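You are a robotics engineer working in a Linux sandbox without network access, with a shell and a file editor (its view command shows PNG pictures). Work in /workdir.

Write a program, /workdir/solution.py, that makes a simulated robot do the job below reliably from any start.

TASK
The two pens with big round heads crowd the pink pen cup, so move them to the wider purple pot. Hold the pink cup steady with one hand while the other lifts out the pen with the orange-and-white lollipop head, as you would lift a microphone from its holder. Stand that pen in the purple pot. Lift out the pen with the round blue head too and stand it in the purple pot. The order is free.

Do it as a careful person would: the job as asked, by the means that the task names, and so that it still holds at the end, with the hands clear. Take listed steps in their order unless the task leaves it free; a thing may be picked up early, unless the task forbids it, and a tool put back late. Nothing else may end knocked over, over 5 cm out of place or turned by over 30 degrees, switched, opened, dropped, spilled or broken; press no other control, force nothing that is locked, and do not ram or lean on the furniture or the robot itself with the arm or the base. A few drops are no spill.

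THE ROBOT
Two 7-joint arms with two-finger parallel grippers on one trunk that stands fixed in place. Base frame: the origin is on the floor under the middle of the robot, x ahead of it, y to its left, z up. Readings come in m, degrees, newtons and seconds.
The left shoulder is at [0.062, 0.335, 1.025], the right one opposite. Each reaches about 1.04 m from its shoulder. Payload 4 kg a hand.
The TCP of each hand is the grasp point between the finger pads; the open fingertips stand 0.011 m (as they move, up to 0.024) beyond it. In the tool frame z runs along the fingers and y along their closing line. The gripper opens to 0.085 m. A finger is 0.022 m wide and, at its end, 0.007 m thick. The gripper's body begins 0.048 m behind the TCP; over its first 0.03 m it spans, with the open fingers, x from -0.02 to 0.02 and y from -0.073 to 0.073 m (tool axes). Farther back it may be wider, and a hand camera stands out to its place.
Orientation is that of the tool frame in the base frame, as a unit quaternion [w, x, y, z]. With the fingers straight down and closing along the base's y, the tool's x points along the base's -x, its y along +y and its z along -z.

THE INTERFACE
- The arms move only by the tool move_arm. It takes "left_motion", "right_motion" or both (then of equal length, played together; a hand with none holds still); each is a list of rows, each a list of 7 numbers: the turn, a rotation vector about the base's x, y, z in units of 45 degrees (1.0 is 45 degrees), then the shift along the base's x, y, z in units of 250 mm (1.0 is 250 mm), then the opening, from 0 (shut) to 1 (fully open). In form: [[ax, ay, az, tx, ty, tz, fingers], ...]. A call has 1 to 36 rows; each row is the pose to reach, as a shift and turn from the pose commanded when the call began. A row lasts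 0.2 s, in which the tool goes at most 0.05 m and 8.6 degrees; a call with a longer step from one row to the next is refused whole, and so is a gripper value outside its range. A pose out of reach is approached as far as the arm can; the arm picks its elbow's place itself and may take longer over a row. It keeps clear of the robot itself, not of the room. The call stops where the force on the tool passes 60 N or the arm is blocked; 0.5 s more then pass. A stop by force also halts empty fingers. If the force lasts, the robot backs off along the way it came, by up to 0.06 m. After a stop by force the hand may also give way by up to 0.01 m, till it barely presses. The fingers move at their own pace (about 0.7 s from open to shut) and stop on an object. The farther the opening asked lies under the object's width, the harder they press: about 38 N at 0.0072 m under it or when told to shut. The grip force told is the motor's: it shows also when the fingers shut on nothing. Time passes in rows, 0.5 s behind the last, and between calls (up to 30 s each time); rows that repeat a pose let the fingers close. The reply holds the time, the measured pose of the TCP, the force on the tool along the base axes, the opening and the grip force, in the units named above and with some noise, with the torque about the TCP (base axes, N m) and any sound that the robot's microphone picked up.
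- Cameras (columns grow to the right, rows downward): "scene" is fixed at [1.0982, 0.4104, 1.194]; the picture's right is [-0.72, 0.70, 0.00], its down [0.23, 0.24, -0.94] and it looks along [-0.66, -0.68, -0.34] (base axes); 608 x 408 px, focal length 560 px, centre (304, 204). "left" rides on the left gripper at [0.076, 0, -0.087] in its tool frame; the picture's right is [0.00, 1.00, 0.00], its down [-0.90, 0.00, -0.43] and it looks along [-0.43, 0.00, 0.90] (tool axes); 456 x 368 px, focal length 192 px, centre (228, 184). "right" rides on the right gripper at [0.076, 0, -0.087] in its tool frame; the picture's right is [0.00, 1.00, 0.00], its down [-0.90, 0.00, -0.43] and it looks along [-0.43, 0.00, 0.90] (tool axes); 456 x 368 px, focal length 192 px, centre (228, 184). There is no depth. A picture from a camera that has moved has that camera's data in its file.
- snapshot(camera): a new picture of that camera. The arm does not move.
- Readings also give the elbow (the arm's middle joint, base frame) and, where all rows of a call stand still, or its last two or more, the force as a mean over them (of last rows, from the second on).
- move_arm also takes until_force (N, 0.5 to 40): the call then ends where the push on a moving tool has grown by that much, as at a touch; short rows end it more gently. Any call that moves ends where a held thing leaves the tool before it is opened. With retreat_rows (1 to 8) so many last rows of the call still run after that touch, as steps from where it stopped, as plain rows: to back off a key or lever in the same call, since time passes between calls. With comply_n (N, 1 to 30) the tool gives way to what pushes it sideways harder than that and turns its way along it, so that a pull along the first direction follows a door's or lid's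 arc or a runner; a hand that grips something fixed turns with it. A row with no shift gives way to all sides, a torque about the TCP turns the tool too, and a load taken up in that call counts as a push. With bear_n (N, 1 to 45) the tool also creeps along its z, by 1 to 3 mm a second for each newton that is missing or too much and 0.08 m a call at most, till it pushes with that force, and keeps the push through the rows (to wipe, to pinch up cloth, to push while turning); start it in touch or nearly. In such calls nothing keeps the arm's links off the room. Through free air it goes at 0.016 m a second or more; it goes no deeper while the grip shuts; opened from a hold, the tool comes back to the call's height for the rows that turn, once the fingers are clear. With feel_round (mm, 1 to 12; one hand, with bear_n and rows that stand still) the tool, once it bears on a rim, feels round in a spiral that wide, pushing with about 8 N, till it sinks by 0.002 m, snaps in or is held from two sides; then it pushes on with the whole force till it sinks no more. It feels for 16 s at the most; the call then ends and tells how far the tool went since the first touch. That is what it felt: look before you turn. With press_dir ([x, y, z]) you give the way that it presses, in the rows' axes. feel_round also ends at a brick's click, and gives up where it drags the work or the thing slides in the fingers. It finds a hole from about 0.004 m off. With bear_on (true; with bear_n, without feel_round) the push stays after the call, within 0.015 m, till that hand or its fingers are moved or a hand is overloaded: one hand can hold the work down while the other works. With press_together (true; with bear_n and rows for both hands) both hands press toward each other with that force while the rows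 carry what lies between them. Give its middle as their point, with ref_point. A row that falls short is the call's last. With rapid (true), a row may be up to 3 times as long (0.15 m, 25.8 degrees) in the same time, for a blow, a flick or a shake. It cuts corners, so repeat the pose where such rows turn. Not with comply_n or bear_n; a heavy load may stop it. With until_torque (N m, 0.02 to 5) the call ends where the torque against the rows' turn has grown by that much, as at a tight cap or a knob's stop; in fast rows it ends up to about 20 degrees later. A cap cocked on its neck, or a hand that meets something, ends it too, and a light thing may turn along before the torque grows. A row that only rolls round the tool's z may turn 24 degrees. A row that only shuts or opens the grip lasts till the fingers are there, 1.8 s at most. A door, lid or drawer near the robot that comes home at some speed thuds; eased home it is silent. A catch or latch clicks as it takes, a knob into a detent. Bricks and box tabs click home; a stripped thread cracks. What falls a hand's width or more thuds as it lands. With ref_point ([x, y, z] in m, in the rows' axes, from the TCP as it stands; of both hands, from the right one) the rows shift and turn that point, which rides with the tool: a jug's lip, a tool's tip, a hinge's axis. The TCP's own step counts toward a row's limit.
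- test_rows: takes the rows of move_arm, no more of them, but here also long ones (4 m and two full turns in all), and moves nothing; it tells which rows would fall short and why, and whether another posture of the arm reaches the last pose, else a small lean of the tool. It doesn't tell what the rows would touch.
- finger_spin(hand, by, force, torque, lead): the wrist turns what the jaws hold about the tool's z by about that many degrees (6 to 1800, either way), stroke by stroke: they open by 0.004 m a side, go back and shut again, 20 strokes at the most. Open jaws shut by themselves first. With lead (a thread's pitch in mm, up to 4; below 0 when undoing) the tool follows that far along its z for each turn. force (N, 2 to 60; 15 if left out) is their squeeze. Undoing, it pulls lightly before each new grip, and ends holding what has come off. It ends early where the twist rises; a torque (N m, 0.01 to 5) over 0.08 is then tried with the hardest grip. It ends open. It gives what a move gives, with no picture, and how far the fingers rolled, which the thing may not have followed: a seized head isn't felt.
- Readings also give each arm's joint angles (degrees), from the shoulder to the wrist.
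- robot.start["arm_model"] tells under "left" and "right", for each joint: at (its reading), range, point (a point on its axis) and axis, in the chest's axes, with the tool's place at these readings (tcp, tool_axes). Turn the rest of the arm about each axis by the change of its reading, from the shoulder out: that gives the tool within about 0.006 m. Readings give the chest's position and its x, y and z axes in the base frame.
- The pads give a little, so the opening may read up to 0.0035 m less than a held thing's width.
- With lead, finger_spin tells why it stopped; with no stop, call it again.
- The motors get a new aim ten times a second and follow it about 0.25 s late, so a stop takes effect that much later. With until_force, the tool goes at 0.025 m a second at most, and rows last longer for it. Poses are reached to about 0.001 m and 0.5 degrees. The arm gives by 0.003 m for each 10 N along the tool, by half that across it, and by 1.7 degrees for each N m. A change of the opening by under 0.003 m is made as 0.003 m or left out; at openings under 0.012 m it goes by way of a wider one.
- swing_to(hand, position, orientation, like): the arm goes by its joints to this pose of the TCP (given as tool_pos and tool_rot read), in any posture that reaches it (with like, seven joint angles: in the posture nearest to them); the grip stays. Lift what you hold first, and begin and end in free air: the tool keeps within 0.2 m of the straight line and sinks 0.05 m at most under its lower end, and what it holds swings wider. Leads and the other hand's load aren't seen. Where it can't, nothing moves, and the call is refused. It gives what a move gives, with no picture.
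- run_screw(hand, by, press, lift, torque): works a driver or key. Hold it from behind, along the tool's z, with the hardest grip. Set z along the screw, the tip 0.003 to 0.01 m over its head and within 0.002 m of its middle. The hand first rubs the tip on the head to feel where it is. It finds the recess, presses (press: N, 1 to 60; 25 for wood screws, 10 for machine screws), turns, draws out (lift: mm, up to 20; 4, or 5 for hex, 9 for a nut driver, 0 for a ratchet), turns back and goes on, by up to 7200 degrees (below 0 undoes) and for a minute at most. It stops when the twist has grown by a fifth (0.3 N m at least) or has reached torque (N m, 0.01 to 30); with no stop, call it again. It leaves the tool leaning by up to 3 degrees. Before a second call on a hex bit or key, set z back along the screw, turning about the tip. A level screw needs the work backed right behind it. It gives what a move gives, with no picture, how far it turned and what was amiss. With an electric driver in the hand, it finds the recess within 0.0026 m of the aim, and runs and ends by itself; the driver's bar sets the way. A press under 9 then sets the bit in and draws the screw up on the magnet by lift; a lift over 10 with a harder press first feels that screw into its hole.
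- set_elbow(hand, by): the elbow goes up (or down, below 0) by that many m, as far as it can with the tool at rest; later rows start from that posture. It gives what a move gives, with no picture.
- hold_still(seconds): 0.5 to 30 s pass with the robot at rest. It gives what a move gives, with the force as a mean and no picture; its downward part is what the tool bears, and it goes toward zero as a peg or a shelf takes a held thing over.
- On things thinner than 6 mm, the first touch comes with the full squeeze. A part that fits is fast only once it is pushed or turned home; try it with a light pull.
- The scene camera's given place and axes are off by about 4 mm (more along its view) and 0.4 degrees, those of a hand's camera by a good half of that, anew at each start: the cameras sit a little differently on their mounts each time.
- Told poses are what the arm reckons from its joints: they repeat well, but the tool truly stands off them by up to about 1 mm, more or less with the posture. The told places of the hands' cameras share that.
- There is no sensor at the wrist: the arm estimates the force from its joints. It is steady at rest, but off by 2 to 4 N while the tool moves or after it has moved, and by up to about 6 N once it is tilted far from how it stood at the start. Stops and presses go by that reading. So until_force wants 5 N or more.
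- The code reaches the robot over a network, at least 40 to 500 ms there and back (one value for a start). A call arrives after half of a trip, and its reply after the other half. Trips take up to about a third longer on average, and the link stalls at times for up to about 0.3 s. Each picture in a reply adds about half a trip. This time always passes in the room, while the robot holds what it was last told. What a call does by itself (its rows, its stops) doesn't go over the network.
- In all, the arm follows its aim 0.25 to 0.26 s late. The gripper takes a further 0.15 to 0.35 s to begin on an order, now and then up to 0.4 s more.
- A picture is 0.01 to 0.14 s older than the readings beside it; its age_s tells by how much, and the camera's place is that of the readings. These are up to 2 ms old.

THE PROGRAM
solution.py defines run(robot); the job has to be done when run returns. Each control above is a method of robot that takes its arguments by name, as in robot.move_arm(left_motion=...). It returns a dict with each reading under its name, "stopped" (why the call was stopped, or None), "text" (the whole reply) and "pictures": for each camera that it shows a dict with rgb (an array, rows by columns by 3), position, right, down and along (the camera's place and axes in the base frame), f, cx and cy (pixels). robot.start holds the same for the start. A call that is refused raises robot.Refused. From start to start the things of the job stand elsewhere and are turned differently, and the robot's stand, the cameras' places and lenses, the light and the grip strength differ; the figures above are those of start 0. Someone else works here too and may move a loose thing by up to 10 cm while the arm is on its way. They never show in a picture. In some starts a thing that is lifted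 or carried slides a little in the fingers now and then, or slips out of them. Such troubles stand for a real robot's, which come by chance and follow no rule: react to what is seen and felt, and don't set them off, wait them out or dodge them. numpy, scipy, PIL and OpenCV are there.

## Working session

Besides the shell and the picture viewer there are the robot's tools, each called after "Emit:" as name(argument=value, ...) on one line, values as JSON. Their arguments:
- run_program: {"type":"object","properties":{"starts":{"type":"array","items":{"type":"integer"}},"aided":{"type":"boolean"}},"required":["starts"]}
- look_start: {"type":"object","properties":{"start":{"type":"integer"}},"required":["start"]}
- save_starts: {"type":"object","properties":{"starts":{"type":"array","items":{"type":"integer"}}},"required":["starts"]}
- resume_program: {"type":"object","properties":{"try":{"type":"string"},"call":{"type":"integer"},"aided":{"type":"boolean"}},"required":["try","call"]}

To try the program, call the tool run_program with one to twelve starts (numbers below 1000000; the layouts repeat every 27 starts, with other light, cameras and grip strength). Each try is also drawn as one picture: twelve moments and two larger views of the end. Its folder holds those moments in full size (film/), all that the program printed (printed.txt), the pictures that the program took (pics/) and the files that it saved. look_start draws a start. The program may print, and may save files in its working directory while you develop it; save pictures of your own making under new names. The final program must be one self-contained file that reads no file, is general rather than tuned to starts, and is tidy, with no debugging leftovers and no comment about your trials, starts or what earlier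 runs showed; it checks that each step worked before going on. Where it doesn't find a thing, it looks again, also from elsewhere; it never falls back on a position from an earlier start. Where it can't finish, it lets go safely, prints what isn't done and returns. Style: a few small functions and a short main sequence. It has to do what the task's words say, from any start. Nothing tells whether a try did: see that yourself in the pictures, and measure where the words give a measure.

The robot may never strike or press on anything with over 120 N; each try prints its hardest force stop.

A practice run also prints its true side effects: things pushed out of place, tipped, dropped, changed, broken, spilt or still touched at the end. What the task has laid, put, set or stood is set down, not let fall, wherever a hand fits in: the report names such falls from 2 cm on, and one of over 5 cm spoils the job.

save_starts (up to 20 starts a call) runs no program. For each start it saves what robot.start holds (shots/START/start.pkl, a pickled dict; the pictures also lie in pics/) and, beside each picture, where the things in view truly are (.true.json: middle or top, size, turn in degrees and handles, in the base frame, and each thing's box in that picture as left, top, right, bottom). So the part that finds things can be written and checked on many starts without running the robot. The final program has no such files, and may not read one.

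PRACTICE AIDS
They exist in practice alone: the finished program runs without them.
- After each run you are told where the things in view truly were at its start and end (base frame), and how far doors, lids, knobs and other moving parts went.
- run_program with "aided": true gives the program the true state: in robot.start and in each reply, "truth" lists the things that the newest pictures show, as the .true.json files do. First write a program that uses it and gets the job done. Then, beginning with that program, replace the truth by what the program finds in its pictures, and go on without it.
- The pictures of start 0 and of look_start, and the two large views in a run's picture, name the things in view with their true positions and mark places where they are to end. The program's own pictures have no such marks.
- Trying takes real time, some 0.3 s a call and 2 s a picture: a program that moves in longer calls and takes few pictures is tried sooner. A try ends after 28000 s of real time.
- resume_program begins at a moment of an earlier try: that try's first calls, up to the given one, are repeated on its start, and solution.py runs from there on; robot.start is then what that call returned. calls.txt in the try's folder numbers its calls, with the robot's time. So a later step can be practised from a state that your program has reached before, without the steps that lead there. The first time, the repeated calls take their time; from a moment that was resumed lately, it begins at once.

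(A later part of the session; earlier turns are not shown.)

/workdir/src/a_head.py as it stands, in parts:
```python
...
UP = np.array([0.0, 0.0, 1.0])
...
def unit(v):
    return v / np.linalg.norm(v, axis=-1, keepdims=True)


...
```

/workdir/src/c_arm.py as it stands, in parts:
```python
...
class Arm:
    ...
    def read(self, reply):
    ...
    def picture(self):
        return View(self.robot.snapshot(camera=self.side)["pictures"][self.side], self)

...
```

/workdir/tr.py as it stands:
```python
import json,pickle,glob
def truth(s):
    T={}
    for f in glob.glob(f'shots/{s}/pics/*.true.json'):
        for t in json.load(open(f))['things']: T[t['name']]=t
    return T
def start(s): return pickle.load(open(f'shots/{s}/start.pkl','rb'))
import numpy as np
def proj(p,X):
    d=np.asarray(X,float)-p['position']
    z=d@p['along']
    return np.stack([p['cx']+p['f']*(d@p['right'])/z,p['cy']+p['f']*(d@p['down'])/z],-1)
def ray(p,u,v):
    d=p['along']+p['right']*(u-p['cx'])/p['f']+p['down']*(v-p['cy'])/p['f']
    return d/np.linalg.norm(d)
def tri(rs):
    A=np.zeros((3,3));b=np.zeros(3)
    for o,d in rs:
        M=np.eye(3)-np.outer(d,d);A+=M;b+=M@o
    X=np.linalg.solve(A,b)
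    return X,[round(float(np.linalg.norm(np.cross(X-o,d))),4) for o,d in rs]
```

```bash
cd /workdir; cat > tcol.py <<'E'
import glob
from tr import *
exec(open('src/a_head.py').read())
from PIL import Image
np.set_printoptions(precision=2,suppress=True,linewidth=250,floatmode='fixed')
ims=[]
for f in sorted(glob.glob('runs/009*/shots.pkl')):
    S=pickle.load(open(f,'rb'))
    for s in S[2:4]:
        p=s['pic'];T=s['truth'];cup=np.array(T['pink pen cup']['centre'])*[1,1,0];pot=np.array(T['pen pot']['centre'])*[1,1,0]
        L=np.log(cv2.GaussianBlur(p['rgb'].astype('float32'),(0,0),.8)+6);ab=L[...,[0,2]]-L[...,[1]];m=np.median(ab[p['rgb'].mean(2)>np.median(p['rgb'])*.8],0);ab-=m
        to=unit((p['position']-cup)*[1,1,0])
        def at(X):
            u,v=np.clip(proj(p,X).astype(int),0,[455,367]);return '%3d%s'%(p['rgb'][v,u].mean(),ab[v,u])
        print(f[9:16],s['side'][0],'wb',m,'pot',at(pot+UP*.735),'cup',at(cup+to*.027+UP*.76),'blue',at(cup+[.024,-.016,.89]),'lol',at(cup+[-.021,-.027,.886]),'yel',at(cup+[-.016,-.0205,.853]),'lilac',at(cup+[-.0225,.0117,.878]))
        if s['side']=='left': ims.append(p['rgb'][30:300,60:340])
Image.fromarray(np.vstack([np.hstack(ims[:4]),np.hstack(ims[4:8])])).save('pics/z.png')
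E
python3 tcol.py
```

```text
start1/ r wb [ 0.04 -0.12] pot  12[0.49 0.92] cup  36[0.45 0.27] blue  34[-0.69  0.49] lol  45[ 0.40 -0.31] yel  35[ 0.16 -0.57] lilac  26[0.20 0.34]
start1/ l wb [ 0.03 -0.11] pot  40[0.57 1.15] cup 107[0.24 0.22] blue  39[-0.67  0.48] lol  77[ 0.08 -0.06] yel 127[ 0.14 -0.08] lilac  73[0.16 0.35]
start10 r wb [0.02 0.04] pot  85[0.21 0.59] cup  46[0.29 0.19] blue  25[-0.61  0.47] lol  42[ 0.28 -0.13] yel  23[ 0.09 -0.34] lilac  58[ 0.10 -0.04]
start10 l wb [-0.02  0.00] pot   7[-0.08  0.05] cup 184[0.12 0.12] blue  28[-0.65  0.48] lol  51[ 0.04 -0.06] yel  73[ 0.16 -0.08] lilac  96[0.06 0.21]
start14 r wb [-0.07 -0.09] pot  12[-0.00  0.01] cup  90[0.21 0.16] blue  55[-0.62  0.45] lol  88[ 0.25 -0.14] yel  78[ 0.13 -0.47] lilac  65[0.08 0.26]
start14 l wb [-0.03 -0.12] pot 109[0.24 0.70] cup 147[0.11 0.18] blue  53[-0.60  0.48] lol  91[ 0.10 -0.03] yel 103[ 0.19 -0.06] lilac  76[0.14 0.38]
start15 r wb [ 0.01 -0.13] pot  53[0.31 0.76] cup  79[0.23 0.17] blue  45[-0.60  0.46] lol  78[ 0.20 -0.12] yel  46[ 0.17 -0.91] lilac 103[0.08 0.01]
start15 l wb [ 0.05 -0.18] pot  15[0.02 0.07] cup 146[0.15 0.19] blue  64[-0.55  0.45] lol 103[ 0.06 -0.02] yel 135[ 0.14 -0.03] lilac 100[0.11 0.41]
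start19 r wb [-0.02 -0.02] pot  20[0.41 0.83] cup  66[0.22 0.17] blue  44[-0.60  0.48] lol  46[ 0.33 -0.18] yel  41[ 0.18 -0.69] lilac  44[0.10 0.31]
start19 l wb [-0.07 -0.02] pot  39[0.43 0.99] cup 146[0.13 0.18] blue  52[-0.63  0.48] lol  91[ 0.10 -0.03] yel  95[ 0.26 -0.13] lilac  63[0.13 0.36]
start2/ r wb [ 0.01 -0.08] pot  32[0.34 0.76] cup  98[0.15 0.15] blue  45[-0.64  0.47] lol  46[ 0.38 -0.30] yel  29[ 0.18 -0.56] lilac  34[0.15 0.23]
start2/ l wb [ 0.09 -0.15] pot  16[-0.02  0.02] cup 191[0.10 0.18] blue  74[-0.50  0.41] lol 143[ 0.06 -0.00] yel 146[ 0.24 -0.11] lilac  37[0.13 0.23]
start22 r wb [ 0.02 -0.08] pot  25[0.41 0.84] cup  82[0.23 0.16] blue  44[-0.61  0.44] lol  74[ 0.18 -0.12] yel  30[ 0.16 -0.46] lilac  96[ 0.14 -0.04]
start22 l wb [ 0.03 -0.12] pot  44[0.48 1.03] cup 148[0.15 0.19] blue  61[-0.56  0.47] lol 107[ 0.06 -0.00] yel 128[ 0.19 -0.07] lilac 126[0.10 0.34]
start4/ r wb [-0.03 -0.05] pot   0[0.02 0.09] cup  72[0.17 0.14] blue  23[-0.64  0.49] lol  25[ 0.41 -0.30] yel  27[ 0.16 -0.87] lilac  16[0.11 0.25]
start4/ l wb [ 0.01 -0.12] pot  43[0.52 1.12] cup 163[0.07 0.16] blue  36[-0.60  0.50] lol  71[ 0.08 -0.04] yel 117[ 0.15 -0.04] lilac  87[0.12 0.37]
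```

View /workdir/pics/z.png

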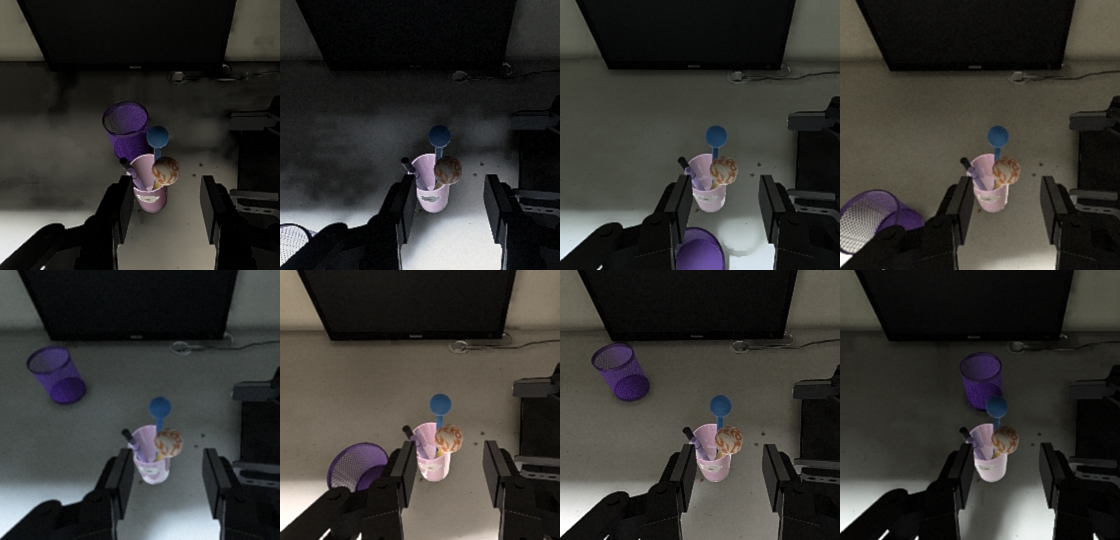

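```bash
cd /workdir; grep -c . plan.txt; grep -E "l n.*TWIN|FAIL|WORSE|Error" plan.txt
cat > src/d_vision.py <<'E'
# ---------------------------------------------------------------- seeing

DESK = 0.73
PEN_LENGTH = 0.17
Vessel = namedtuple("Vessel", "name colour foot_radius radius height")
Pen = namedtuple("Pen", "name colour shaft_colour radius")
CUP = Vessel("pink cup", "pink", 0.027, 0.029, 0.108)
POT = Vessel("purple pot", "purple", 0.04, 0.04, 0.098)
PENS = (Pen("lollipop pen", "orange", "yellow", 0.0165), Pen("blue pen", "blue", "blue", 0.014))
# Hue, its tolerance, and the chroma that counts in full, in the plane (log R/G, log B/G).
COLOURS = {"pink": (42, 38, 0.17), "purple": (68, 25, 0.4), "lilac": (68, 22, 0.3),
           "blue": (142, 30, 0.6), "orange": (-28, 40, 0.2), "yellow": (-77, 25, 0.5)}
# Edges of the open gripper's right half as its camera sees them (tool frame, mm).
GRIPPER_EDGES = [[(11, 48.4, 6.4), (11, 41.5, 6.4)], [(11, 41.5, 6.4), (-8, 42.7, 9.1)],
                 [(-11, 42.8, 6.6), (-11, 43.8, -26.2)], [(13.5, 34.1, -43.4), (13.5, 23, -56.7)],
                 [(14.5, 14.6, -53.3), (14.5, 14.5, -51)], [(14.5, 14.5, -51), (14.5, 7.5, -51)],
                 [(14.5, 7.5, -51), (14.5, 0.4, -52.9)]]


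class View:
    """A hand camera's picture, as maps of how well each pixel fits each colour."""

    def __init__(self, picture, mount_error):
        self.position = picture["position"] + mount_error
        self.axes = np.array([picture["right"], picture["down"], picture["along"]])
        self.focal, self.centre = picture["f"], np.array([picture["cx"], picture["cy"]]) - 0.5
        log = np.log(cv2.GaussianBlur(picture["rgb"].astype(np.float32), (0, 0), 0.7) + 6)
        light, tint = log.mean(2), log[..., ::2] - log[..., 1:2]
        tint -= np.median(tint[light > np.median(light)], 0)
        hue, chroma = np.degrees(np.arctan2(tint[..., 1], tint[..., 0])), np.linalg.norm(tint, axis=2)
        self.maps = {"light": light, "black": np.clip(np.percentile(light, 70) - light - 0.2, 0, 0.7)}
        for name, (middle, tolerance, full) in COLOURS.items():
            self.maps[name] = (np.clip(2 - 2 * np.abs(hue - middle) / tolerance, 0, 1)
                               * np.clip(1.3 * chroma / full - 0.3, 0, 1))

    def sample(self, name, points):
        """A map's values where points in space appear."""
        local = (points - self.position) @ self.axes.T
        pixel = self.centre + self.focal * local[..., :2] / np.maximum(local[..., 2:], 1e-3)
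        return map_coordinates(self.maps[name], [pixel[..., 1], pixel[..., 0]], order=1)


def search(score, centre, spans, step, finest=0.0005):
    """Best point and its score on ever finer grids; score takes points and the grid's step."""
    spans = np.array(spans, float)
    while True:
        ticks = [np.arange(-n, n + 1) * step for n in np.ceil(spans / step)]
        points = centre + np.stack(np.meshgrid(*ticks), -1).reshape(-1, 3)
        scores = score(points, step)
        centre = points[scores.argmax()]
        if step <= finest:
            return centre, scores.max()
        spans, step = np.minimum(spans, 1.5 * step), step / 2


def mount_error(shots):
    """How far a hand camera sits off its told place, from (view, TCP, tool axes) with open fingers."""
    edges = np.array(GRIPPER_EDGES) / 1000
    edges = np.concatenate([edges, edges * [1, -1, 1]])
    points = np.linspace(edges[:, 0], edges[:, 1], 10)[1:-1]

    def score(errors, step):
        total = 0
        for view, pos, rot in shots:
            rays = pos + points @ rot.T - view.position
            across = unit(np.cross(rays, (edges[:, 1] - edges[:, 0]) @ rot.T))
            across *= np.linalg.norm(rays, axis=-1, keepdims=True) * max(0.005, 9 * step)
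            seen = view.position + rays - (errors @ rot.T)[:, None, None]
            jump = view.sample("light", seen + across) - view.sample("light", seen - across)
            total += np.tanh(2 * np.abs(jump)).mean((1, 2))
        return total
    return search(score, np.zeros(3), [0.007, 0.007, 0.01], 0.0012)[0]


def vessel_outline(vessel, feet, eye, grow):
    """Points on the outline, seen from eye, of a vessel standing at each of feet."""
    offset = eye - feet
    facing = np.arctan2(offset[:, 1:2], offset[:, :1])
    half = np.arccos(np.minimum(1, vessel.radius / np.hypot(offset[:, :1], offset[:, 1:2])))
    arc, side = np.linspace(-1, 1, 14), np.linspace(0, 1, 12)[1:-1]
    angle = facing + np.hstack([half * arc, np.pi + (np.pi - half) * arc, half + 0 * side, -half + 0 * side])
    level = np.concatenate([0 * arc, 0 * arc + 1, side, side])
    radius = vessel.foot_radius + level * (vessel.radius - vessel.foot_radius) + grow
    height = level * (vessel.height + grow) - grow / 2
    return feet[:, None] + np.stack([radius * np.cos(angle), radius * np.sin(angle), height + 0 * angle], -1)


def fit_vessel(views, vessel, near, span):
    """Middle of a vessel's foot within span of near, and how well its outline fits."""
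    def score(feet, step):
        grow = max(step, 0.002)
        return np.mean([view.sample(vessel.colour, vessel_outline(vessel, feet, view.position, -grow))
                        - view.sample(vessel.colour, vessel_outline(vessel, feet, view.position, grow))
                        for view in views], (0, 2))
    return search(score, np.array([*near[:2], DESK]), [span, span, 0], 0.008)


def fit_ball(views, colour, radius, near, spans, step=0.004):
    """Centre of a ball within spans of near, and how well its outline fits in the worst view."""
    angle = np.linspace(0, 2 * np.pi, 24, endpoint=False)[:, None]

    def score(centres, step):
        fits, grow = [], max(0.7 * step, 0.0013)
        for view in views:
            ray = unit(centres - view.position)[:, None]
            across = unit(np.cross(ray, view.axes[1]))
            ring = np.cos(angle) * across + np.sin(angle) * np.cross(ray, across)
            core, inside, outside = (view.sample(colour, centres[:, None] + r * ring).mean(1)
                                     for r in (radius / 2, radius - grow, radius + grow))
            fits.append(0.25 * core + 0.75 * inside - outside)
        return (np.mean(fits, 0) + np.min(fits, 0)) / 2
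    return search(score, near, spans, step)


def fit_shaft(views, pen, head, toward, span):
    """Direction from a pen's head to its foot, and how well the shaft fits."""
    length = PEN_LENGTH - pen.radius
    along = np.linspace(pen.radius + 0.004, length - 0.004, 24)[:, None]
    beyond = np.linspace(length + 0.004, length + 0.03, 6)[:, None]
    axes = np.linalg.svd(toward[None])[2][::-1]

    def directions(turns):
        return Rotation.from_rotvec(turns @ axes).apply(toward)

    def score(turns, step):
        way, fits = directions(turns)[:, None], []
        for view in views:
            line = head + along * way
            flank = unit(np.cross(head - view.position, way)) * 0.0035
            on, off = (sum(view.sample(pen.shaft_colour, line + k * flank).mean(1) for k in ks) / 2
                       for ks in ((-0.5, 0.5), (-2.2, 2.2)))
            fits.append(on - off - view.sample(pen.shaft_colour, head + beyond * way).mean(1) / 4)
        return np.mean(fits, 0) - 0.02 * np.linalg.norm(turns, axis=1) / span
    turn, fit = search(score, np.zeros(3), [span, span, 0], 0.03, 0.01)
    return directions(turn), fit


E
cat > tvis.py <<'E'
import glob,sys,pickle,time
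exec(open('src/a_head.py').read()+open('src/d_vision.py').read())
np.set_printoptions(precision=1,suppress=True,linewidth=250,floatmode='fixed')
def load(f):
    S=pickle.load(open(f,'rb'))
    err={h:mount_error([(View(s['pic'],0),s['pos'],s['rot']) for s in S[:2] if s['side']==h]) for h in('left','right')}
    for s in S: s['v']=View(s['pic'],s['rot']@err[s['side']])
    return S
def G(S,tag,side,k=0): 
    L=[s for s in S if s['tag']==tag and s['side'][0]==side];return L[k] if k<len(L) else None
def C(s,n): return np.array([*s['truth'][n]['centre'][:2],DESK])
def e(r,t): return '%s%.2f'%(np.round((r[0]-t)*1e3).astype(int),r[1])
if __name__=='__main__':
  for f in sorted(glob.glob('runs/009*/shots.pkl')):
    S=load(f);t0=time.time()
    V=[S[0]['v'],S[1]['v']];cup=C(S[1],'pink pen cup');pot=C(S[1],'pen pot')
    o=[f[14:16],'look',e(fit_vessel(V,CUP,[.8,0],.35),cup),e(fit_vessel(V,POT,[.8,0],.35),pot)]
    V=[G(S,'pre','r')['v'],G(S,'pre','l')['v']]
    o+=['pre',e(fit_vessel(V,CUP,cup,.12),cup),'low',e(fit_vessel([G(S,'low','r')['v']],CUP,cup,.12),cup)]
    for pen,off in zip(PENS,([-.0211,-.0268,.1556],[.0239,-.0162,.16])):
        o+=[pen.colour,e(fit_ball(V,pen.colour,pen.radius,cup+UP*.152,[.06,.06,.012]),cup+off)]
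    for c,off in (('lilac',[-.0233,.012,.158]),('black',[-.0045,.024,.147])):
        o+=[c,e(fit_ball(V,c,.0048,cup+UP*.152,[.04,.04,.008],.002),cup+off)]
    print(*o,'%.1f'%(time.time()-t0))
E
python3 tvis.py; python3 -c "
import pickle,numpy as np,cv2,glob
from PIL import Image
ims=[]
for st in (2,14,22):
  S=pickle.load(open(f'runs/009_start{st}/shots.pkl','rb'))
  for tag,side,k in (('watch','right',0),('over','right',0),('over','right',1),('after','left',1)):
    s=[s for s in S if s['tag']==tag and s['side']==side][k]
    ims.append((255*(s['pic']['rgb'][:300]/255.)**.7).astype('uint8'))
Image.fromarray(np.vstack([np.hstack(ims[i*4:i*4+4]) for i in range(3)])).save('pics/z.png')
"
```

```text
99
16 r n5 len 144 tcp0.83  t 0.7  l n3 len 204 tcp0.19 TWIN t 3.0 
211 r n3 len 113 tcp0.26 TWIN t 0.0  l n5 len 249 tcp0.80  t 0.9 WORSE -0.002
248 r n3 len 121 tcp0.20  t 0.0  l n3 len 234 tcp1.36 TWIN t 3.0 
254 r n3 len 112 tcp0.19  t 0.0  l n3 len 218 tcp0.14 TWIN t 3.2 
1/ look [3 2 0]0.47 [1 1 0]0.60 pre [2 3 0]0.55 low [1 4 0]0.79 orange [ 0  2 -2]0.61 blue [-1  2 -1]0.72 lilac [ 0  3 -1]0.56 black [ -4 -41   5]0.29 1.3
10 look [2 1 0]0.37 [-1  1  0]0.59 pre [3 3 0]0.39 low [3 3 0]0.56 orange [ 1  3 -2]0.48 blue [-1  1  0]0.62 lilac [-1  2  1]0.47 black [0 2 0]0.51 1.1
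14 look [2 1 0]0.40 [0 2 0]0.43 pre [2 4 0]0.48 low [2 5 0]0.70 orange [ 0  1 -2]0.50 blue [ 0  3 -2]0.67 lilac [ 0  5 -2]0.39 black [ 0  4 -1]0.47 1.2
15 look [3 1 0]0.41 [2 2 0]0.68 pre [3 3 0]0.54 low [2 4 0]0.66 orange [0 0 0]0.50 blue [0 1 0]0.65 lilac [0 2 2]0.30 black [0 1 1]0.49 1.2
19 look [ 2 -3  0]0.42 [-2 -3  0]0.75 pre [2 1 0]0.46 low [1 4 0]0.67 orange [-1  0 -1]0.49 blue [-2 -1 -1]0.62 lilac [-1 -1  0]0.39 black [-1  0  0]0.42 1.3
2/ look [1 0 0]0.42 [-1  0  0]0.78 pre [2 3 0]0.42 low [2 3 0]0.64 orange [ 0  0 -2]0.51 blue [-1  1 -1]0.63 lilac [-1  2  5]0.42 black [-2  1  2]0.45 1.4
22 look [0 2 0]0.43 [-1  1  0]0.70 pre [1 2 0]0.49 low [1 4 0]0.68 orange [-1  0  0]0.56 blue [-2  1 -1]0.65 lilac [-1  3 -1]0.41 black [-2  1  1]0.49 1.3
4/ look [4 1 0]0.31 [-1  2  0]0.63 pre [3 3 0]0.30 low [2 5 0]0.56 orange [ 0  1 -3]0.53 blue [-1  1 -3]0.62 lilac [ 0  4 -4]0.40 black [ 0  3 -1]0.44 1.5
```

View /workdir/pics/z.png

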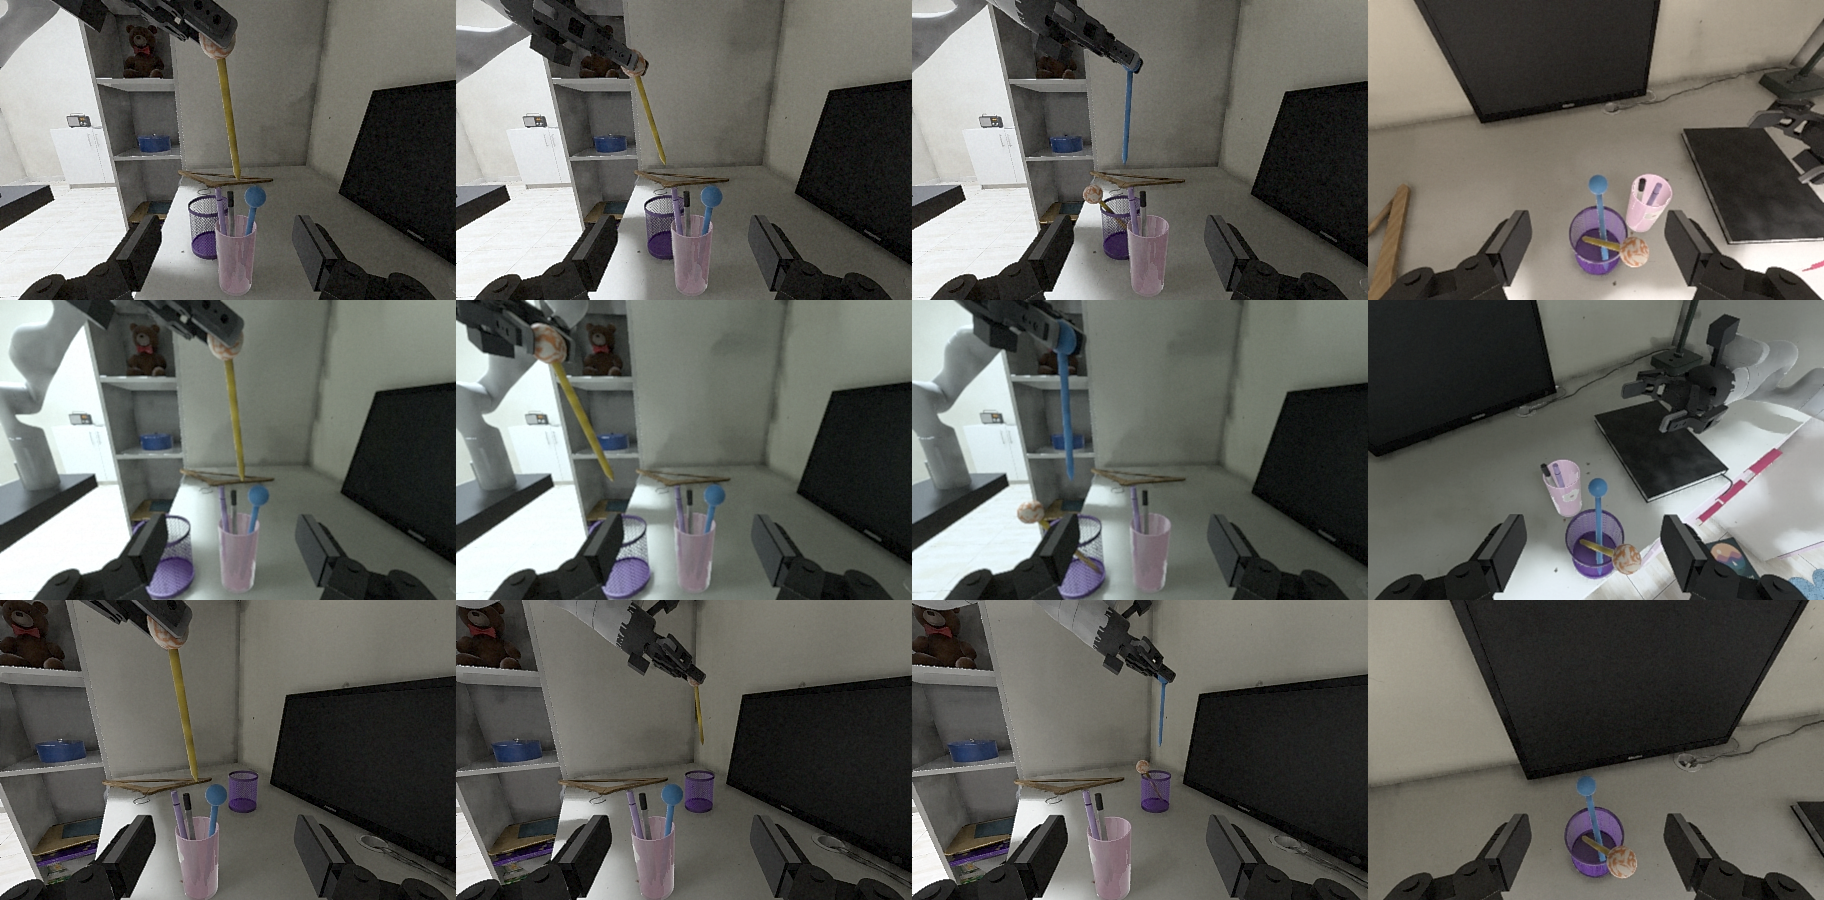

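```bash
cd /workdir && ls && ls runs | tail -20 && cat src/a_head.py src/b_plan.py src/c_arm.py
```

```text
geo.py
kin.py
lib0.py
pics
plan.txt
postures.pkl
runs
shots
solution.py
src
start0
tcal.py
tcol.py
tplan.py
tr.py
tsim.py
tvis.py
003_start0
005_start16
009_start1
009_start10
009_start14
009_start15
009_start19
009_start2
009_start22
009_start4
"""Move the two big-headed pens from the pink cup to the purple pot.

The right hand holds the cup while the left hand takes each pen by its head.
All places come from the hand cameras. Lengths are in m, angles in degrees.
"""
import itertools
from collections import namedtuple

import cv2
import numpy as np
from scipy.ndimage import map_coordinates
from scipy.spatial.transform import Rotation

UP = np.array([0.0, 0.0, 1.0])
OPEN = 0.085
UPPER_ARM, FOREARM, HAND = 0.421, 0.314, 0.309
# Working postures: elbow low and outward, hand camera on top and facing the desk.
READY = {"left": np.array([-12.0, 54.0, -99.0, 108.0, 95.0, 86.0, -93.0]),
         "right": np.array([-55.0, 46.0, -76.0, 104.0, 33.0, 21.0, 19.0])}
# Boxes (two corners) that the arms keep out of, wherever the robot stands at the desk.
BED = [[0.185, -2, 1.435], [2, 2, 3]]
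KEEP_OUT = [[[0.185, 0.55, 0], [2, 2, 3]],             # shelves
            [[0.15, -2, 0], [2, -0.79, 3]],            # wardrobe
            [[0.52, -2, 0], [2, 2, 0.92]],             # desk with its things
            [[0.95, -2, 0], [2, 2, 3]],                # monitor and lamp
            [[-0.2, -0.5, 0], [0.18, 0.5, 0.78]],      # trunk
            [[-0.1, -0.04, 0], [-0.02, 0.04, 3]],      # mast
            [[-0.1, -0.08, 1.48], [0.07, 0.08, 3]],    # head
            [[0, 0.27, 0], [0.12, 0.4, 1.09]],         # shoulders
            [[0, -0.4, 0], [0.12, -0.27, 1.09]]]


class Trouble(Exception):
    """A step did not work."""


# ---------------------------------------------------------------- geometry

def unit(v):
    return v / np.linalg.norm(v, axis=-1, keepdims=True)


def aim(yaw, pitch):
    """Tool axes with the fingers toward yaw, dipped by pitch, and the camera on top."""
    level = np.array([[0, 0, 1], [0, -1, 0], [1, 0, 0]])
    return Rotation.from_euler("ZY", [yaw, pitch], degrees=True).as_matrix() @ level


def box_distance(points, boxes):
    """Signed distance from each point to the nearest of the boxes."""
    boxes = np.asarray(boxes, float)
    past = np.abs(points[..., None, :] - boxes.mean(1)) - np.abs(boxes[:, 1] - boxes[:, 0]) / 2
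    return (np.linalg.norm(np.maximum(past, 0), axis=-1) + np.minimum(past.max(-1), 0)).min(-1)


# ---------------------------------------------------------------- postures

BALL_RADII = np.array([0.06, 0.06, 0.085, 0.06, 0.06, 0.065, 0.05, 0.085, 0.08])


def kinematics(model, chest, angles):
    """For rows of joint angles: the TCP, the tool axes and the centres of balls round the arm."""
    turn, shift, joints = np.tile(np.eye(3), (len(angles), 1, 1)), chest, []
    for axis, point, change in zip(model["axis"], model["point"], (angles - model["at"]).T):
        joints.append(turn @ point + shift)
        turn = turn @ Rotation.from_rotvec(np.outer(change, axis), degrees=True).as_matrix()
        shift = joints[-1] - turn @ point
    tcp, rot = turn @ model["tcp"] + shift, turn @ np.transpose(model["tool_axes"])
    shoulder, elbow, wrist = joints[1::2]
    balls = ([shoulder + t * (elbow - shoulder) for t in (0.5, 0.75, 1)]
             + [elbow + t * (wrist - elbow) for t in (0.33, 0.67, 1)]
             + [tcp + rot @ p for p in ([0, 0, -0.22], [0.02, 0, -0.13], [0, 0, -0.04])])
    return tcp, rot, np.stack(balls, 1)


def room_to_spare(balls, boxes, other_arm):
    """Per ball, the gap to the room, the other arm and (for the hand) its own upper arm."""
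    def gap(a, b, radii):
        return (np.linalg.norm(a[:, :, None] - b[:, None], axis=-1) - radii).min(-1) - 0.02
    spare = np.minimum(box_distance(balls, boxes), gap(balls, other_arm, BALL_RADII))
    spare[:, 6:] = np.minimum(spare[:, 6:], gap(balls[:, 6:], balls[:, :3], BALL_RADII[:3]))
    return spare - BALL_RADII


def joint_path(start, goal, limits, is_free, rng):
    """Waypoints from start to goal by two random trees that grow together, or None."""
    slack = np.array([120, 25, 150, 30, 40, 40, 10])
    low = np.maximum(np.minimum(start, goal) - slack, limits[:, 0])
    high = np.minimum(np.maximum(start, goal) + slack, limits[:, 1])
    weight = np.array([1, 2, 0.6, 0.6, 0.2, 0.3, 0.1])
    trees = [[[start]], [[goal]]]

    def nearest(tree, posture):
        ends = np.array([branch[-1] for branch in tree])
        return tree[np.linalg.norm((ends - posture) * weight, axis=1).argmin()]

    for turn in range(3000):
        side, sample = turn % 2, rng.uniform(low, high)
        branch = nearest(trees[side], sample)
        new = branch[-1] + rng.uniform(0.1, 0.6) * (sample - branch[-1])
        if is_free(branch[-1], new):
            trees[side].append(branch + [new])
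            first, second = nearest(trees[0], new), nearest(trees[1], new)
            if is_free(first[-1], second[-1]):
                return straightened(first + second[::-1], is_free, rng)
    return None


def straightened(path, is_free, rng):
    """Drop waypoints, or draw them toward their neighbours, as long as the way stays free."""
    for _ in range(300):
        if len(path) < 3:
            break
        i = rng.integers(1, len(path) - 1)
        before, after = path[i - 1], path[i + 1]
        drawn = path[i] + rng.random(7) ** 2 * ((before + after) / 2 - path[i])
        if is_free(before, after):
            del path[i]
        elif is_free(before, drawn) and is_free(drawn, after):
            path[i] = drawn
    return path


def way_to_ready(arm, other):
    """Joint waypoints to the working posture, or to its twin with the shoulder turned over."""
    rng = np.random.default_rng(0)
    bed = np.array(BED, float)
    under = bed[0, 2] - arm.elbow[2]
    if under < 0.05:  # an elbow this high stands in front of the bed
        bed[0, 0] = max(bed[0, 0], arm.elbow[0] + np.sqrt(0.05 ** 2 - max(under, 0) ** 2))
    other_balls = other.at(other.angles)[2]

    def spare(postures):
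        return room_to_spare(arm.at(postures)[2], [bed] + KEEP_OUT, other_balls)

    def is_free(a, b):
        return spare(np.linspace(a, b, int(np.abs(b - a).max() / 2) + 2)).min() > 0

    start = arm.angles
    for _ in range(40):  # first back straight away from whatever is close
        if spare(start).min() > 0.002:
            break
        steps = start + 1.5 * unit(rng.normal(size=(400, 7)) * [1, 1, 1, 1, 0, 0, 0])
        start = steps[np.square(np.minimum(spare(steps) - 0.01, 0)).sum(1).argmin()]
    goal = READY[arm.side]
    twin = goal * [1, -1, 1, 1, 1, 1, 1] + [180, 0, 180, 0, 0, 0, 0]
    twin_will_do = arm.side == "right" and start[1] < -10
    for posture in (twin, goal) if twin_will_do else (goal, twin):
        path = joint_path(start, posture, np.array(arm.model["range"]) + [6, -6], is_free, rng)
        if path:
            return [arm.angles] + path
    raise Trouble(f"no free way for the {arm.side} arm")


# ---------------------------------------------------------------- arms

class Arm:
    """One arm, with its latest readings."""

    def __init__(self, robot, side):
        self.robot, self.side, self.asked = robot, side, OPEN
        self.model = robot.start["arm_model"][side]
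        self.chest = np.array(robot.start["chest position"])
        self.read(robot.start)

    def read(self, reply):
        self.pos = np.array(reply[f"{self.side}_tool_pos"])
        self.rot = Rotation.from_quat(np.roll(reply[f"{self.side}_tool_rot"], -1)).as_matrix()
        self.angles = np.array(reply[f"{self.side}_joint angles"])
        self.elbow = np.array(reply[f"{self.side}_elbow"])
        self.gap = reply[f"{self.side}_opening"]
        self.squeeze = reply[f"{self.side}_finger_force"]
        return reply["stopped"]

    def at(self, postures):
        return kinematics(self.model, self.chest, np.atleast_2d(postures))

    def picture(self):
        return View(self.robot.snapshot(camera=self.side)["pictures"][self.side], self)

    def move(self, pos=None, rot=None, gap=None, step=0.035, **options):
        """Go straight to a pose and opening; gives the reason if the move was stopped."""
        shift = np.zeros(3) if pos is None else pos - self.pos
        turn = np.zeros(3) if rot is None else Rotation.from_matrix(rot @ self.rot.T).as_rotvec(degrees=True)
        self.asked = self.asked if gap is None else gap
        count = min(36, int(max(np.linalg.norm(shift) / step, np.linalg.norm(turn) / 7)) + 1)
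        rows = [[*(turn * i / count / 45), *(shift * i / count / 0.25), self.asked / OPEN]
                for i in range(1, count + 1)]
        return self.read(self.robot.move_arm(**{f"{self.side}_motion": rows}, **options))

    def swing(self, path):
        """Follow joint waypoints in short swings."""
        for a, b in zip(path, path[1:]):
            for posture in np.linspace(a, b, int(np.ceil(np.abs(b - a).max() / 50)) + 1)[1:]:
                tcp, rot, _ = self.at(posture)
                quat = np.roll(Rotation.from_matrix(rot[0]).as_quat(), 1)
                stopped = self.read(self.robot.swing_to(hand=self.side, position=tcp[0].tolist(),
                                                        orientation=quat.tolist(), like=posture.tolist()))
                if stopped:
                    raise Trouble(stopped)
```

```bash
cd /workdir && cat src/d_vision.py src/x_aided.py
```

```text
# ---------------------------------------------------------------- seeing

DESK = 0.73
PEN_LENGTH = 0.17
Vessel = namedtuple("Vessel", "name colour foot_radius radius height")
Pen = namedtuple("Pen", "name colour shaft_colour radius")
CUP = Vessel("pink cup", "pink", 0.027, 0.029, 0.108)
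POT = Vessel("purple pot", "purple", 0.04, 0.04, 0.098)
PENS = (Pen("lollipop pen", "orange", "yellow", 0.0165), Pen("blue pen", "blue", "blue", 0.014))
# Hue, its tolerance, and the chroma that counts in full, in the plane (log R/G, log B/G).
COLOURS = {"pink": (42, 38, 0.17), "purple": (68, 25, 0.4), "lilac": (68, 22, 0.3),
           "blue": (142, 30, 0.6), "orange": (-28, 40, 0.2), "yellow": (-77, 25, 0.5)}
# Edges of the open gripper's right half as its camera sees them (tool frame, mm).
GRIPPER_EDGES = [[(11, 48.4, 6.4), (11, 41.5, 6.4)], [(11, 41.5, 6.4), (-8, 42.7, 9.1)],
                 [(-11, 42.8, 6.6), (-11, 43.8, -26.2)], [(13.5, 34.1, -43.4), (13.5, 23, -56.7)],
                 [(14.5, 14.6, -53.3), (14.5, 14.5, -51)], [(14.5, 14.5, -51), (14.5, 7.5, -51)],
                 [(14.5, 7.5, -51), (14.5, 0.4, -52.9)]]


class View:
    """A hand camera's picture, as maps of how well each pixel fits each colour."""

    def __init__(self, picture, mount_error):
        self.position = picture["position"] + mount_error
        self.axes = np.array([picture["right"], picture["down"], picture["along"]])
        self.focal, self.centre = picture["f"], np.array([picture["cx"], picture["cy"]]) - 0.5
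        log = np.log(cv2.GaussianBlur(picture["rgb"].astype(np.float32), (0, 0), 0.7) + 6)
        light, tint = log.mean(2), log[..., ::2] - log[..., 1:2]
        tint -= np.median(tint[light > np.median(light)], 0)
        hue, chroma = np.degrees(np.arctan2(tint[..., 1], tint[..., 0])), np.linalg.norm(tint, axis=2)
        self.maps = {"light": light, "black": np.clip(np.percentile(light, 70) - light - 0.2, 0, 0.7)}
        for name, (middle, tolerance, full) in COLOURS.items():
            self.maps[name] = (np.clip(2 - 2 * np.abs(hue - middle) / tolerance, 0, 1)
                               * np.clip(1.3 * chroma / full - 0.3, 0, 1))

    def sample(self, name, points):
        """A map's values where points in space appear."""
        local = (points - self.position) @ self.axes.T
        pixel = self.centre + self.focal * local[..., :2] / np.maximum(local[..., 2:], 1e-3)
        return map_coordinates(self.maps[name], [pixel[..., 1], pixel[..., 0]], order=1)


def search(score, centre, spans, step, finest=0.0005):
    """Best point and its score on ever finer grids; score takes points and the grid's step."""
    spans = np.array(spans, float)
    while True:
        ticks = [np.arange(-n, n + 1) * step for n in np.ceil(spans / step)]
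        points = centre + np.stack(np.meshgrid(*ticks), -1).reshape(-1, 3)
        scores = score(points, step)
        centre = points[scores.argmax()]
        if step <= finest:
            return centre, scores.max()
        spans, step = np.minimum(spans, 1.5 * step), step / 2


def mount_error(shots):
    """How far a hand camera sits off its told place, from (view, TCP, tool axes) with open fingers."""
    edges = np.array(GRIPPER_EDGES) / 1000
    edges = np.concatenate([edges, edges * [1, -1, 1]])
    points = np.linspace(edges[:, 0], edges[:, 1], 10)[1:-1]

    def score(errors, step):
        total = 0
        for view, pos, rot in shots:
            rays = pos + points @ rot.T - view.position
            across = unit(np.cross(rays, (edges[:, 1] - edges[:, 0]) @ rot.T))
            across *= np.linalg.norm(rays, axis=-1, keepdims=True) * max(0.005, 9 * step)
            seen = view.position + rays - (errors @ rot.T)[:, None, None]
            jump = view.sample("light", seen + across) - view.sample("light", seen - across)
            total += np.tanh(2 * np.abs(jump)).mean((1, 2))
        return total
    return search(score, np.zeros(3), [0.007, 0.007, 0.01], 0.0012)[0]


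def vessel_outline(vessel, feet, eye, grow):
    """Points on the outline, seen from eye, of a vessel standing at each of feet."""
    offset = eye - feet
    facing = np.arctan2(offset[:, 1:2], offset[:, :1])
    half = np.arccos(np.minimum(1, vessel.radius / np.hypot(offset[:, :1], offset[:, 1:2])))
    arc, side = np.linspace(-1, 1, 14), np.linspace(0, 1, 12)[1:-1]
    angle = facing + np.hstack([half * arc, np.pi + (np.pi - half) * arc, half + 0 * side, -half + 0 * side])
    level = np.concatenate([0 * arc, 0 * arc + 1, side, side])
    radius = vessel.foot_radius + level * (vessel.radius - vessel.foot_radius) + grow
    height = level * (vessel.height + grow) - grow / 2
    return feet[:, None] + np.stack([radius * np.cos(angle), radius * np.sin(angle), height + 0 * angle], -1)


def fit_vessel(views, vessel, near, span):
    """Middle of a vessel's foot within span of near, and how well its outline fits."""
    def score(feet, step):
        grow = max(step, 0.002)
        return np.mean([view.sample(vessel.colour, vessel_outline(vessel, feet, view.position, -grow))
                        - view.sample(vessel.colour, vessel_outline(vessel, feet, view.position, grow))
                        for view in views], (0, 2))
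    return search(score, np.array([*near[:2], DESK]), [span, span, 0], 0.008)


def fit_ball(views, colour, radius, near, spans, step=0.004):
    """Centre of a ball within spans of near, and how well its outline fits in the worst view."""
    angle = np.linspace(0, 2 * np.pi, 24, endpoint=False)[:, None]

    def score(centres, step):
        fits, grow = [], max(0.7 * step, 0.0013)
        for view in views:
            ray = unit(centres - view.position)[:, None]
            across = unit(np.cross(ray, view.axes[1]))
            ring = np.cos(angle) * across + np.sin(angle) * np.cross(ray, across)
            core, inside, outside = (view.sample(colour, centres[:, None] + r * ring).mean(1)
                                     for r in (radius / 2, radius - grow, radius + grow))
            fits.append(0.25 * core + 0.75 * inside - outside)
        return (np.mean(fits, 0) + np.min(fits, 0)) / 2
    return search(score, near, spans, step)


def fit_shaft(views, pen, head, toward, span):
    """Direction from a pen's head to its foot, and how well the shaft fits."""
    length = PEN_LENGTH - pen.radius
    along = np.linspace(pen.radius + 0.004, length - 0.004, 24)[:, None]
    beyond = np.linspace(length + 0.004, length + 0.03, 6)[:, None]
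    axes = np.linalg.svd(toward[None])[2][::-1]

    def directions(turns):
        return Rotation.from_rotvec(turns @ axes).apply(toward)

    def score(turns, step):
        way, fits = directions(turns)[:, None], []
        for view in views:
            line = head + along * way
            flank = unit(np.cross(head - view.position, way)) * 0.0035
            on, off = (sum(view.sample(pen.shaft_colour, line + k * flank).mean(1) for k in ks) / 2
                       for ks in ((-0.5, 0.5), (-2.2, 2.2)))
            fits.append(on - off - view.sample(pen.shaft_colour, head + beyond * way).mean(1) / 4)
        return np.mean(fits, 0) - 0.02 * np.linalg.norm(turns, axis=1) / span
    turn, fit = search(score, np.zeros(3), [span, span, 0], 0.03, 0.01)
    return directions(turn), fit


import pickle
np.set_printoptions(precision=3,suppress=True,linewidth=200)
SH=[];T={}
def snap(arm,tag):
    r=arm.robot.snapshot(camera=arm.side)
    for t in r['truth']:
        if 'pen' in t['name']:
            o=T.get(t['name'])
            if o and t['name'] in('pen pot','pink pen cup') and np.linalg.norm(np.subtract(o['centre'],t['centre']))>.004: print('!!MOVED',tag,t['name'],o['centre'],o['yaw'],'->',t['centre'],t['yaw'])
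            T[t['name']]=t
    SH.append(dict(tag=tag,side=arm.side,pic=r['pictures'][arm.side],truth=dict(T),pos=arm.pos,rot=arm.rot,gap=arm.gap))
def C(n): return np.array(T[n]['centre'])*[1,1,0]
def run(robot):
    try: job(robot)
    finally: pickle.dump(SH,open('shots.pkl','wb'))
def job(robot):
    L,R=Arm(robot,'left'),Arm(robot,'right')
    T.update({t['name']:t for t in robot.start['truth']})
    def mv(a,*x,**k):
        s=a.move(*x,**k)
        if s: print('!!STOP',a.side,a.pos,a.elbow,s[:150])
        elif x and np.linalg.norm(a.pos-x[0])>.008: print('!!SHORT',a.side,a.pos,x[0],a.angles)
    for a,o in ((R,L),(L,R)):
        P=way_to_ready(a,o);dev=0
        for x,y in zip(P,P[1:]): a.swing([x,y]);dev=np.maximum(dev,np.abs(a.angles-y))
        print(a.side,'dev',dev.round(0))
    snap(L,'look');snap(R,'look')
    for name,off,dia,yaw in (('lollipop pen',[-.0211,-.0268,.8856],.033,0),('blue topper pen',[.0239,-.0162,.890],.028,-35)):
        for _ in range(3):
            cup=C('pink pen cup');A=aim(80,12);g=cup+UP*.79-.006*A[:,2]
            head=cup+Rotation.from_euler('z',T['pink pen cup']['yaw']+90,degrees=True).apply(off)
            B=aim(yaw,32);p=head-.011*B[:,2]
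            mv(R,g-.10*A[:,2]+UP*.10,A,OPEN);snap(R,'pre')
            mv(L,p-.07*B[:,2]+UP*.04,B,dia+.012);snap(L,'pre')
            if np.linalg.norm(cup-C('pink pen cup'))>.004: continue
            mv(R,g-.065*A[:,2]);snap(R,'low')
            if np.linalg.norm(cup-C('pink pen cup'))<.004: break
        mv(R,g,step=.015);mv(R,gap=.059);mv(R,gap=.0545)
        mv(L,p-.045*B[:,2]);snap(L,'near');mv(L,p,step=.01);mv(L,gap=dia-.008);snap(L,'grip')
        out=[]
        def rel(tag): out.append('%s %s t%d g%.1f'%(tag,np.round(1000*(np.array(T[name]['centre'])-L.pos)@L.rot).astype(int),T[name]['tilt'],1000*L.gap))
        rel('grip')
        mv(L,p+UP*.17,step=.02);snap(L,'lift');rel('lift')
        mv(R,gap=OPEN);mv(R,g-.065*A[:,2],step=.02)
        v=C('pen pot')-cup+[0,.1,0];mv(R,g-.14*A[:,2]+UP*.10,aim(min(85,np.degrees(np.arctan2(v[1],v[0]))*.5+35),-5));snap(R,'watch');rel('watch')
        for _ in range(2):
            pot=C('pen pot');v=pot-[.06,.2,0];B2=aim(np.degrees(np.arctan2(v[1],v[0]))-4,30)
            foot=B2@B.T@((cup-head)*[1,1,0]*(1.05 if dia>.03 else .65))
            q=pot+UP*head[2]-.011*B2[:,2]-foot*1.2
            mv(L,q+UP*.17,B2,step=.025);snap(L,'over');snap(R,'over');rel('over')
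            if np.linalg.norm(pot-C('pen pot'))<.004: break
        if L.gap<dia-.005: print(name[:4],*out,'!!LOST',T[name]['centre']);mv(L,np.array([.6,.05,1.03]),aim(-10,48),OPEN);snap(L,'lost');snap(R,'lost');print(T[name]);continue
        mv(L,q+UP*.02,step=.02);snap(R,'in');rel('in')
        L.move(q-UP*.005,step=.003,until_force=6);mv(L,gap=dia+.015)
        mv(L,L.pos-.08*B2[:,2]+UP*.04,step=.015);mv(L,gap=OPEN);snap(L,'after');snap(R,'after')
        print(name[:4],*out,'end',T[name]['tilt'])
```

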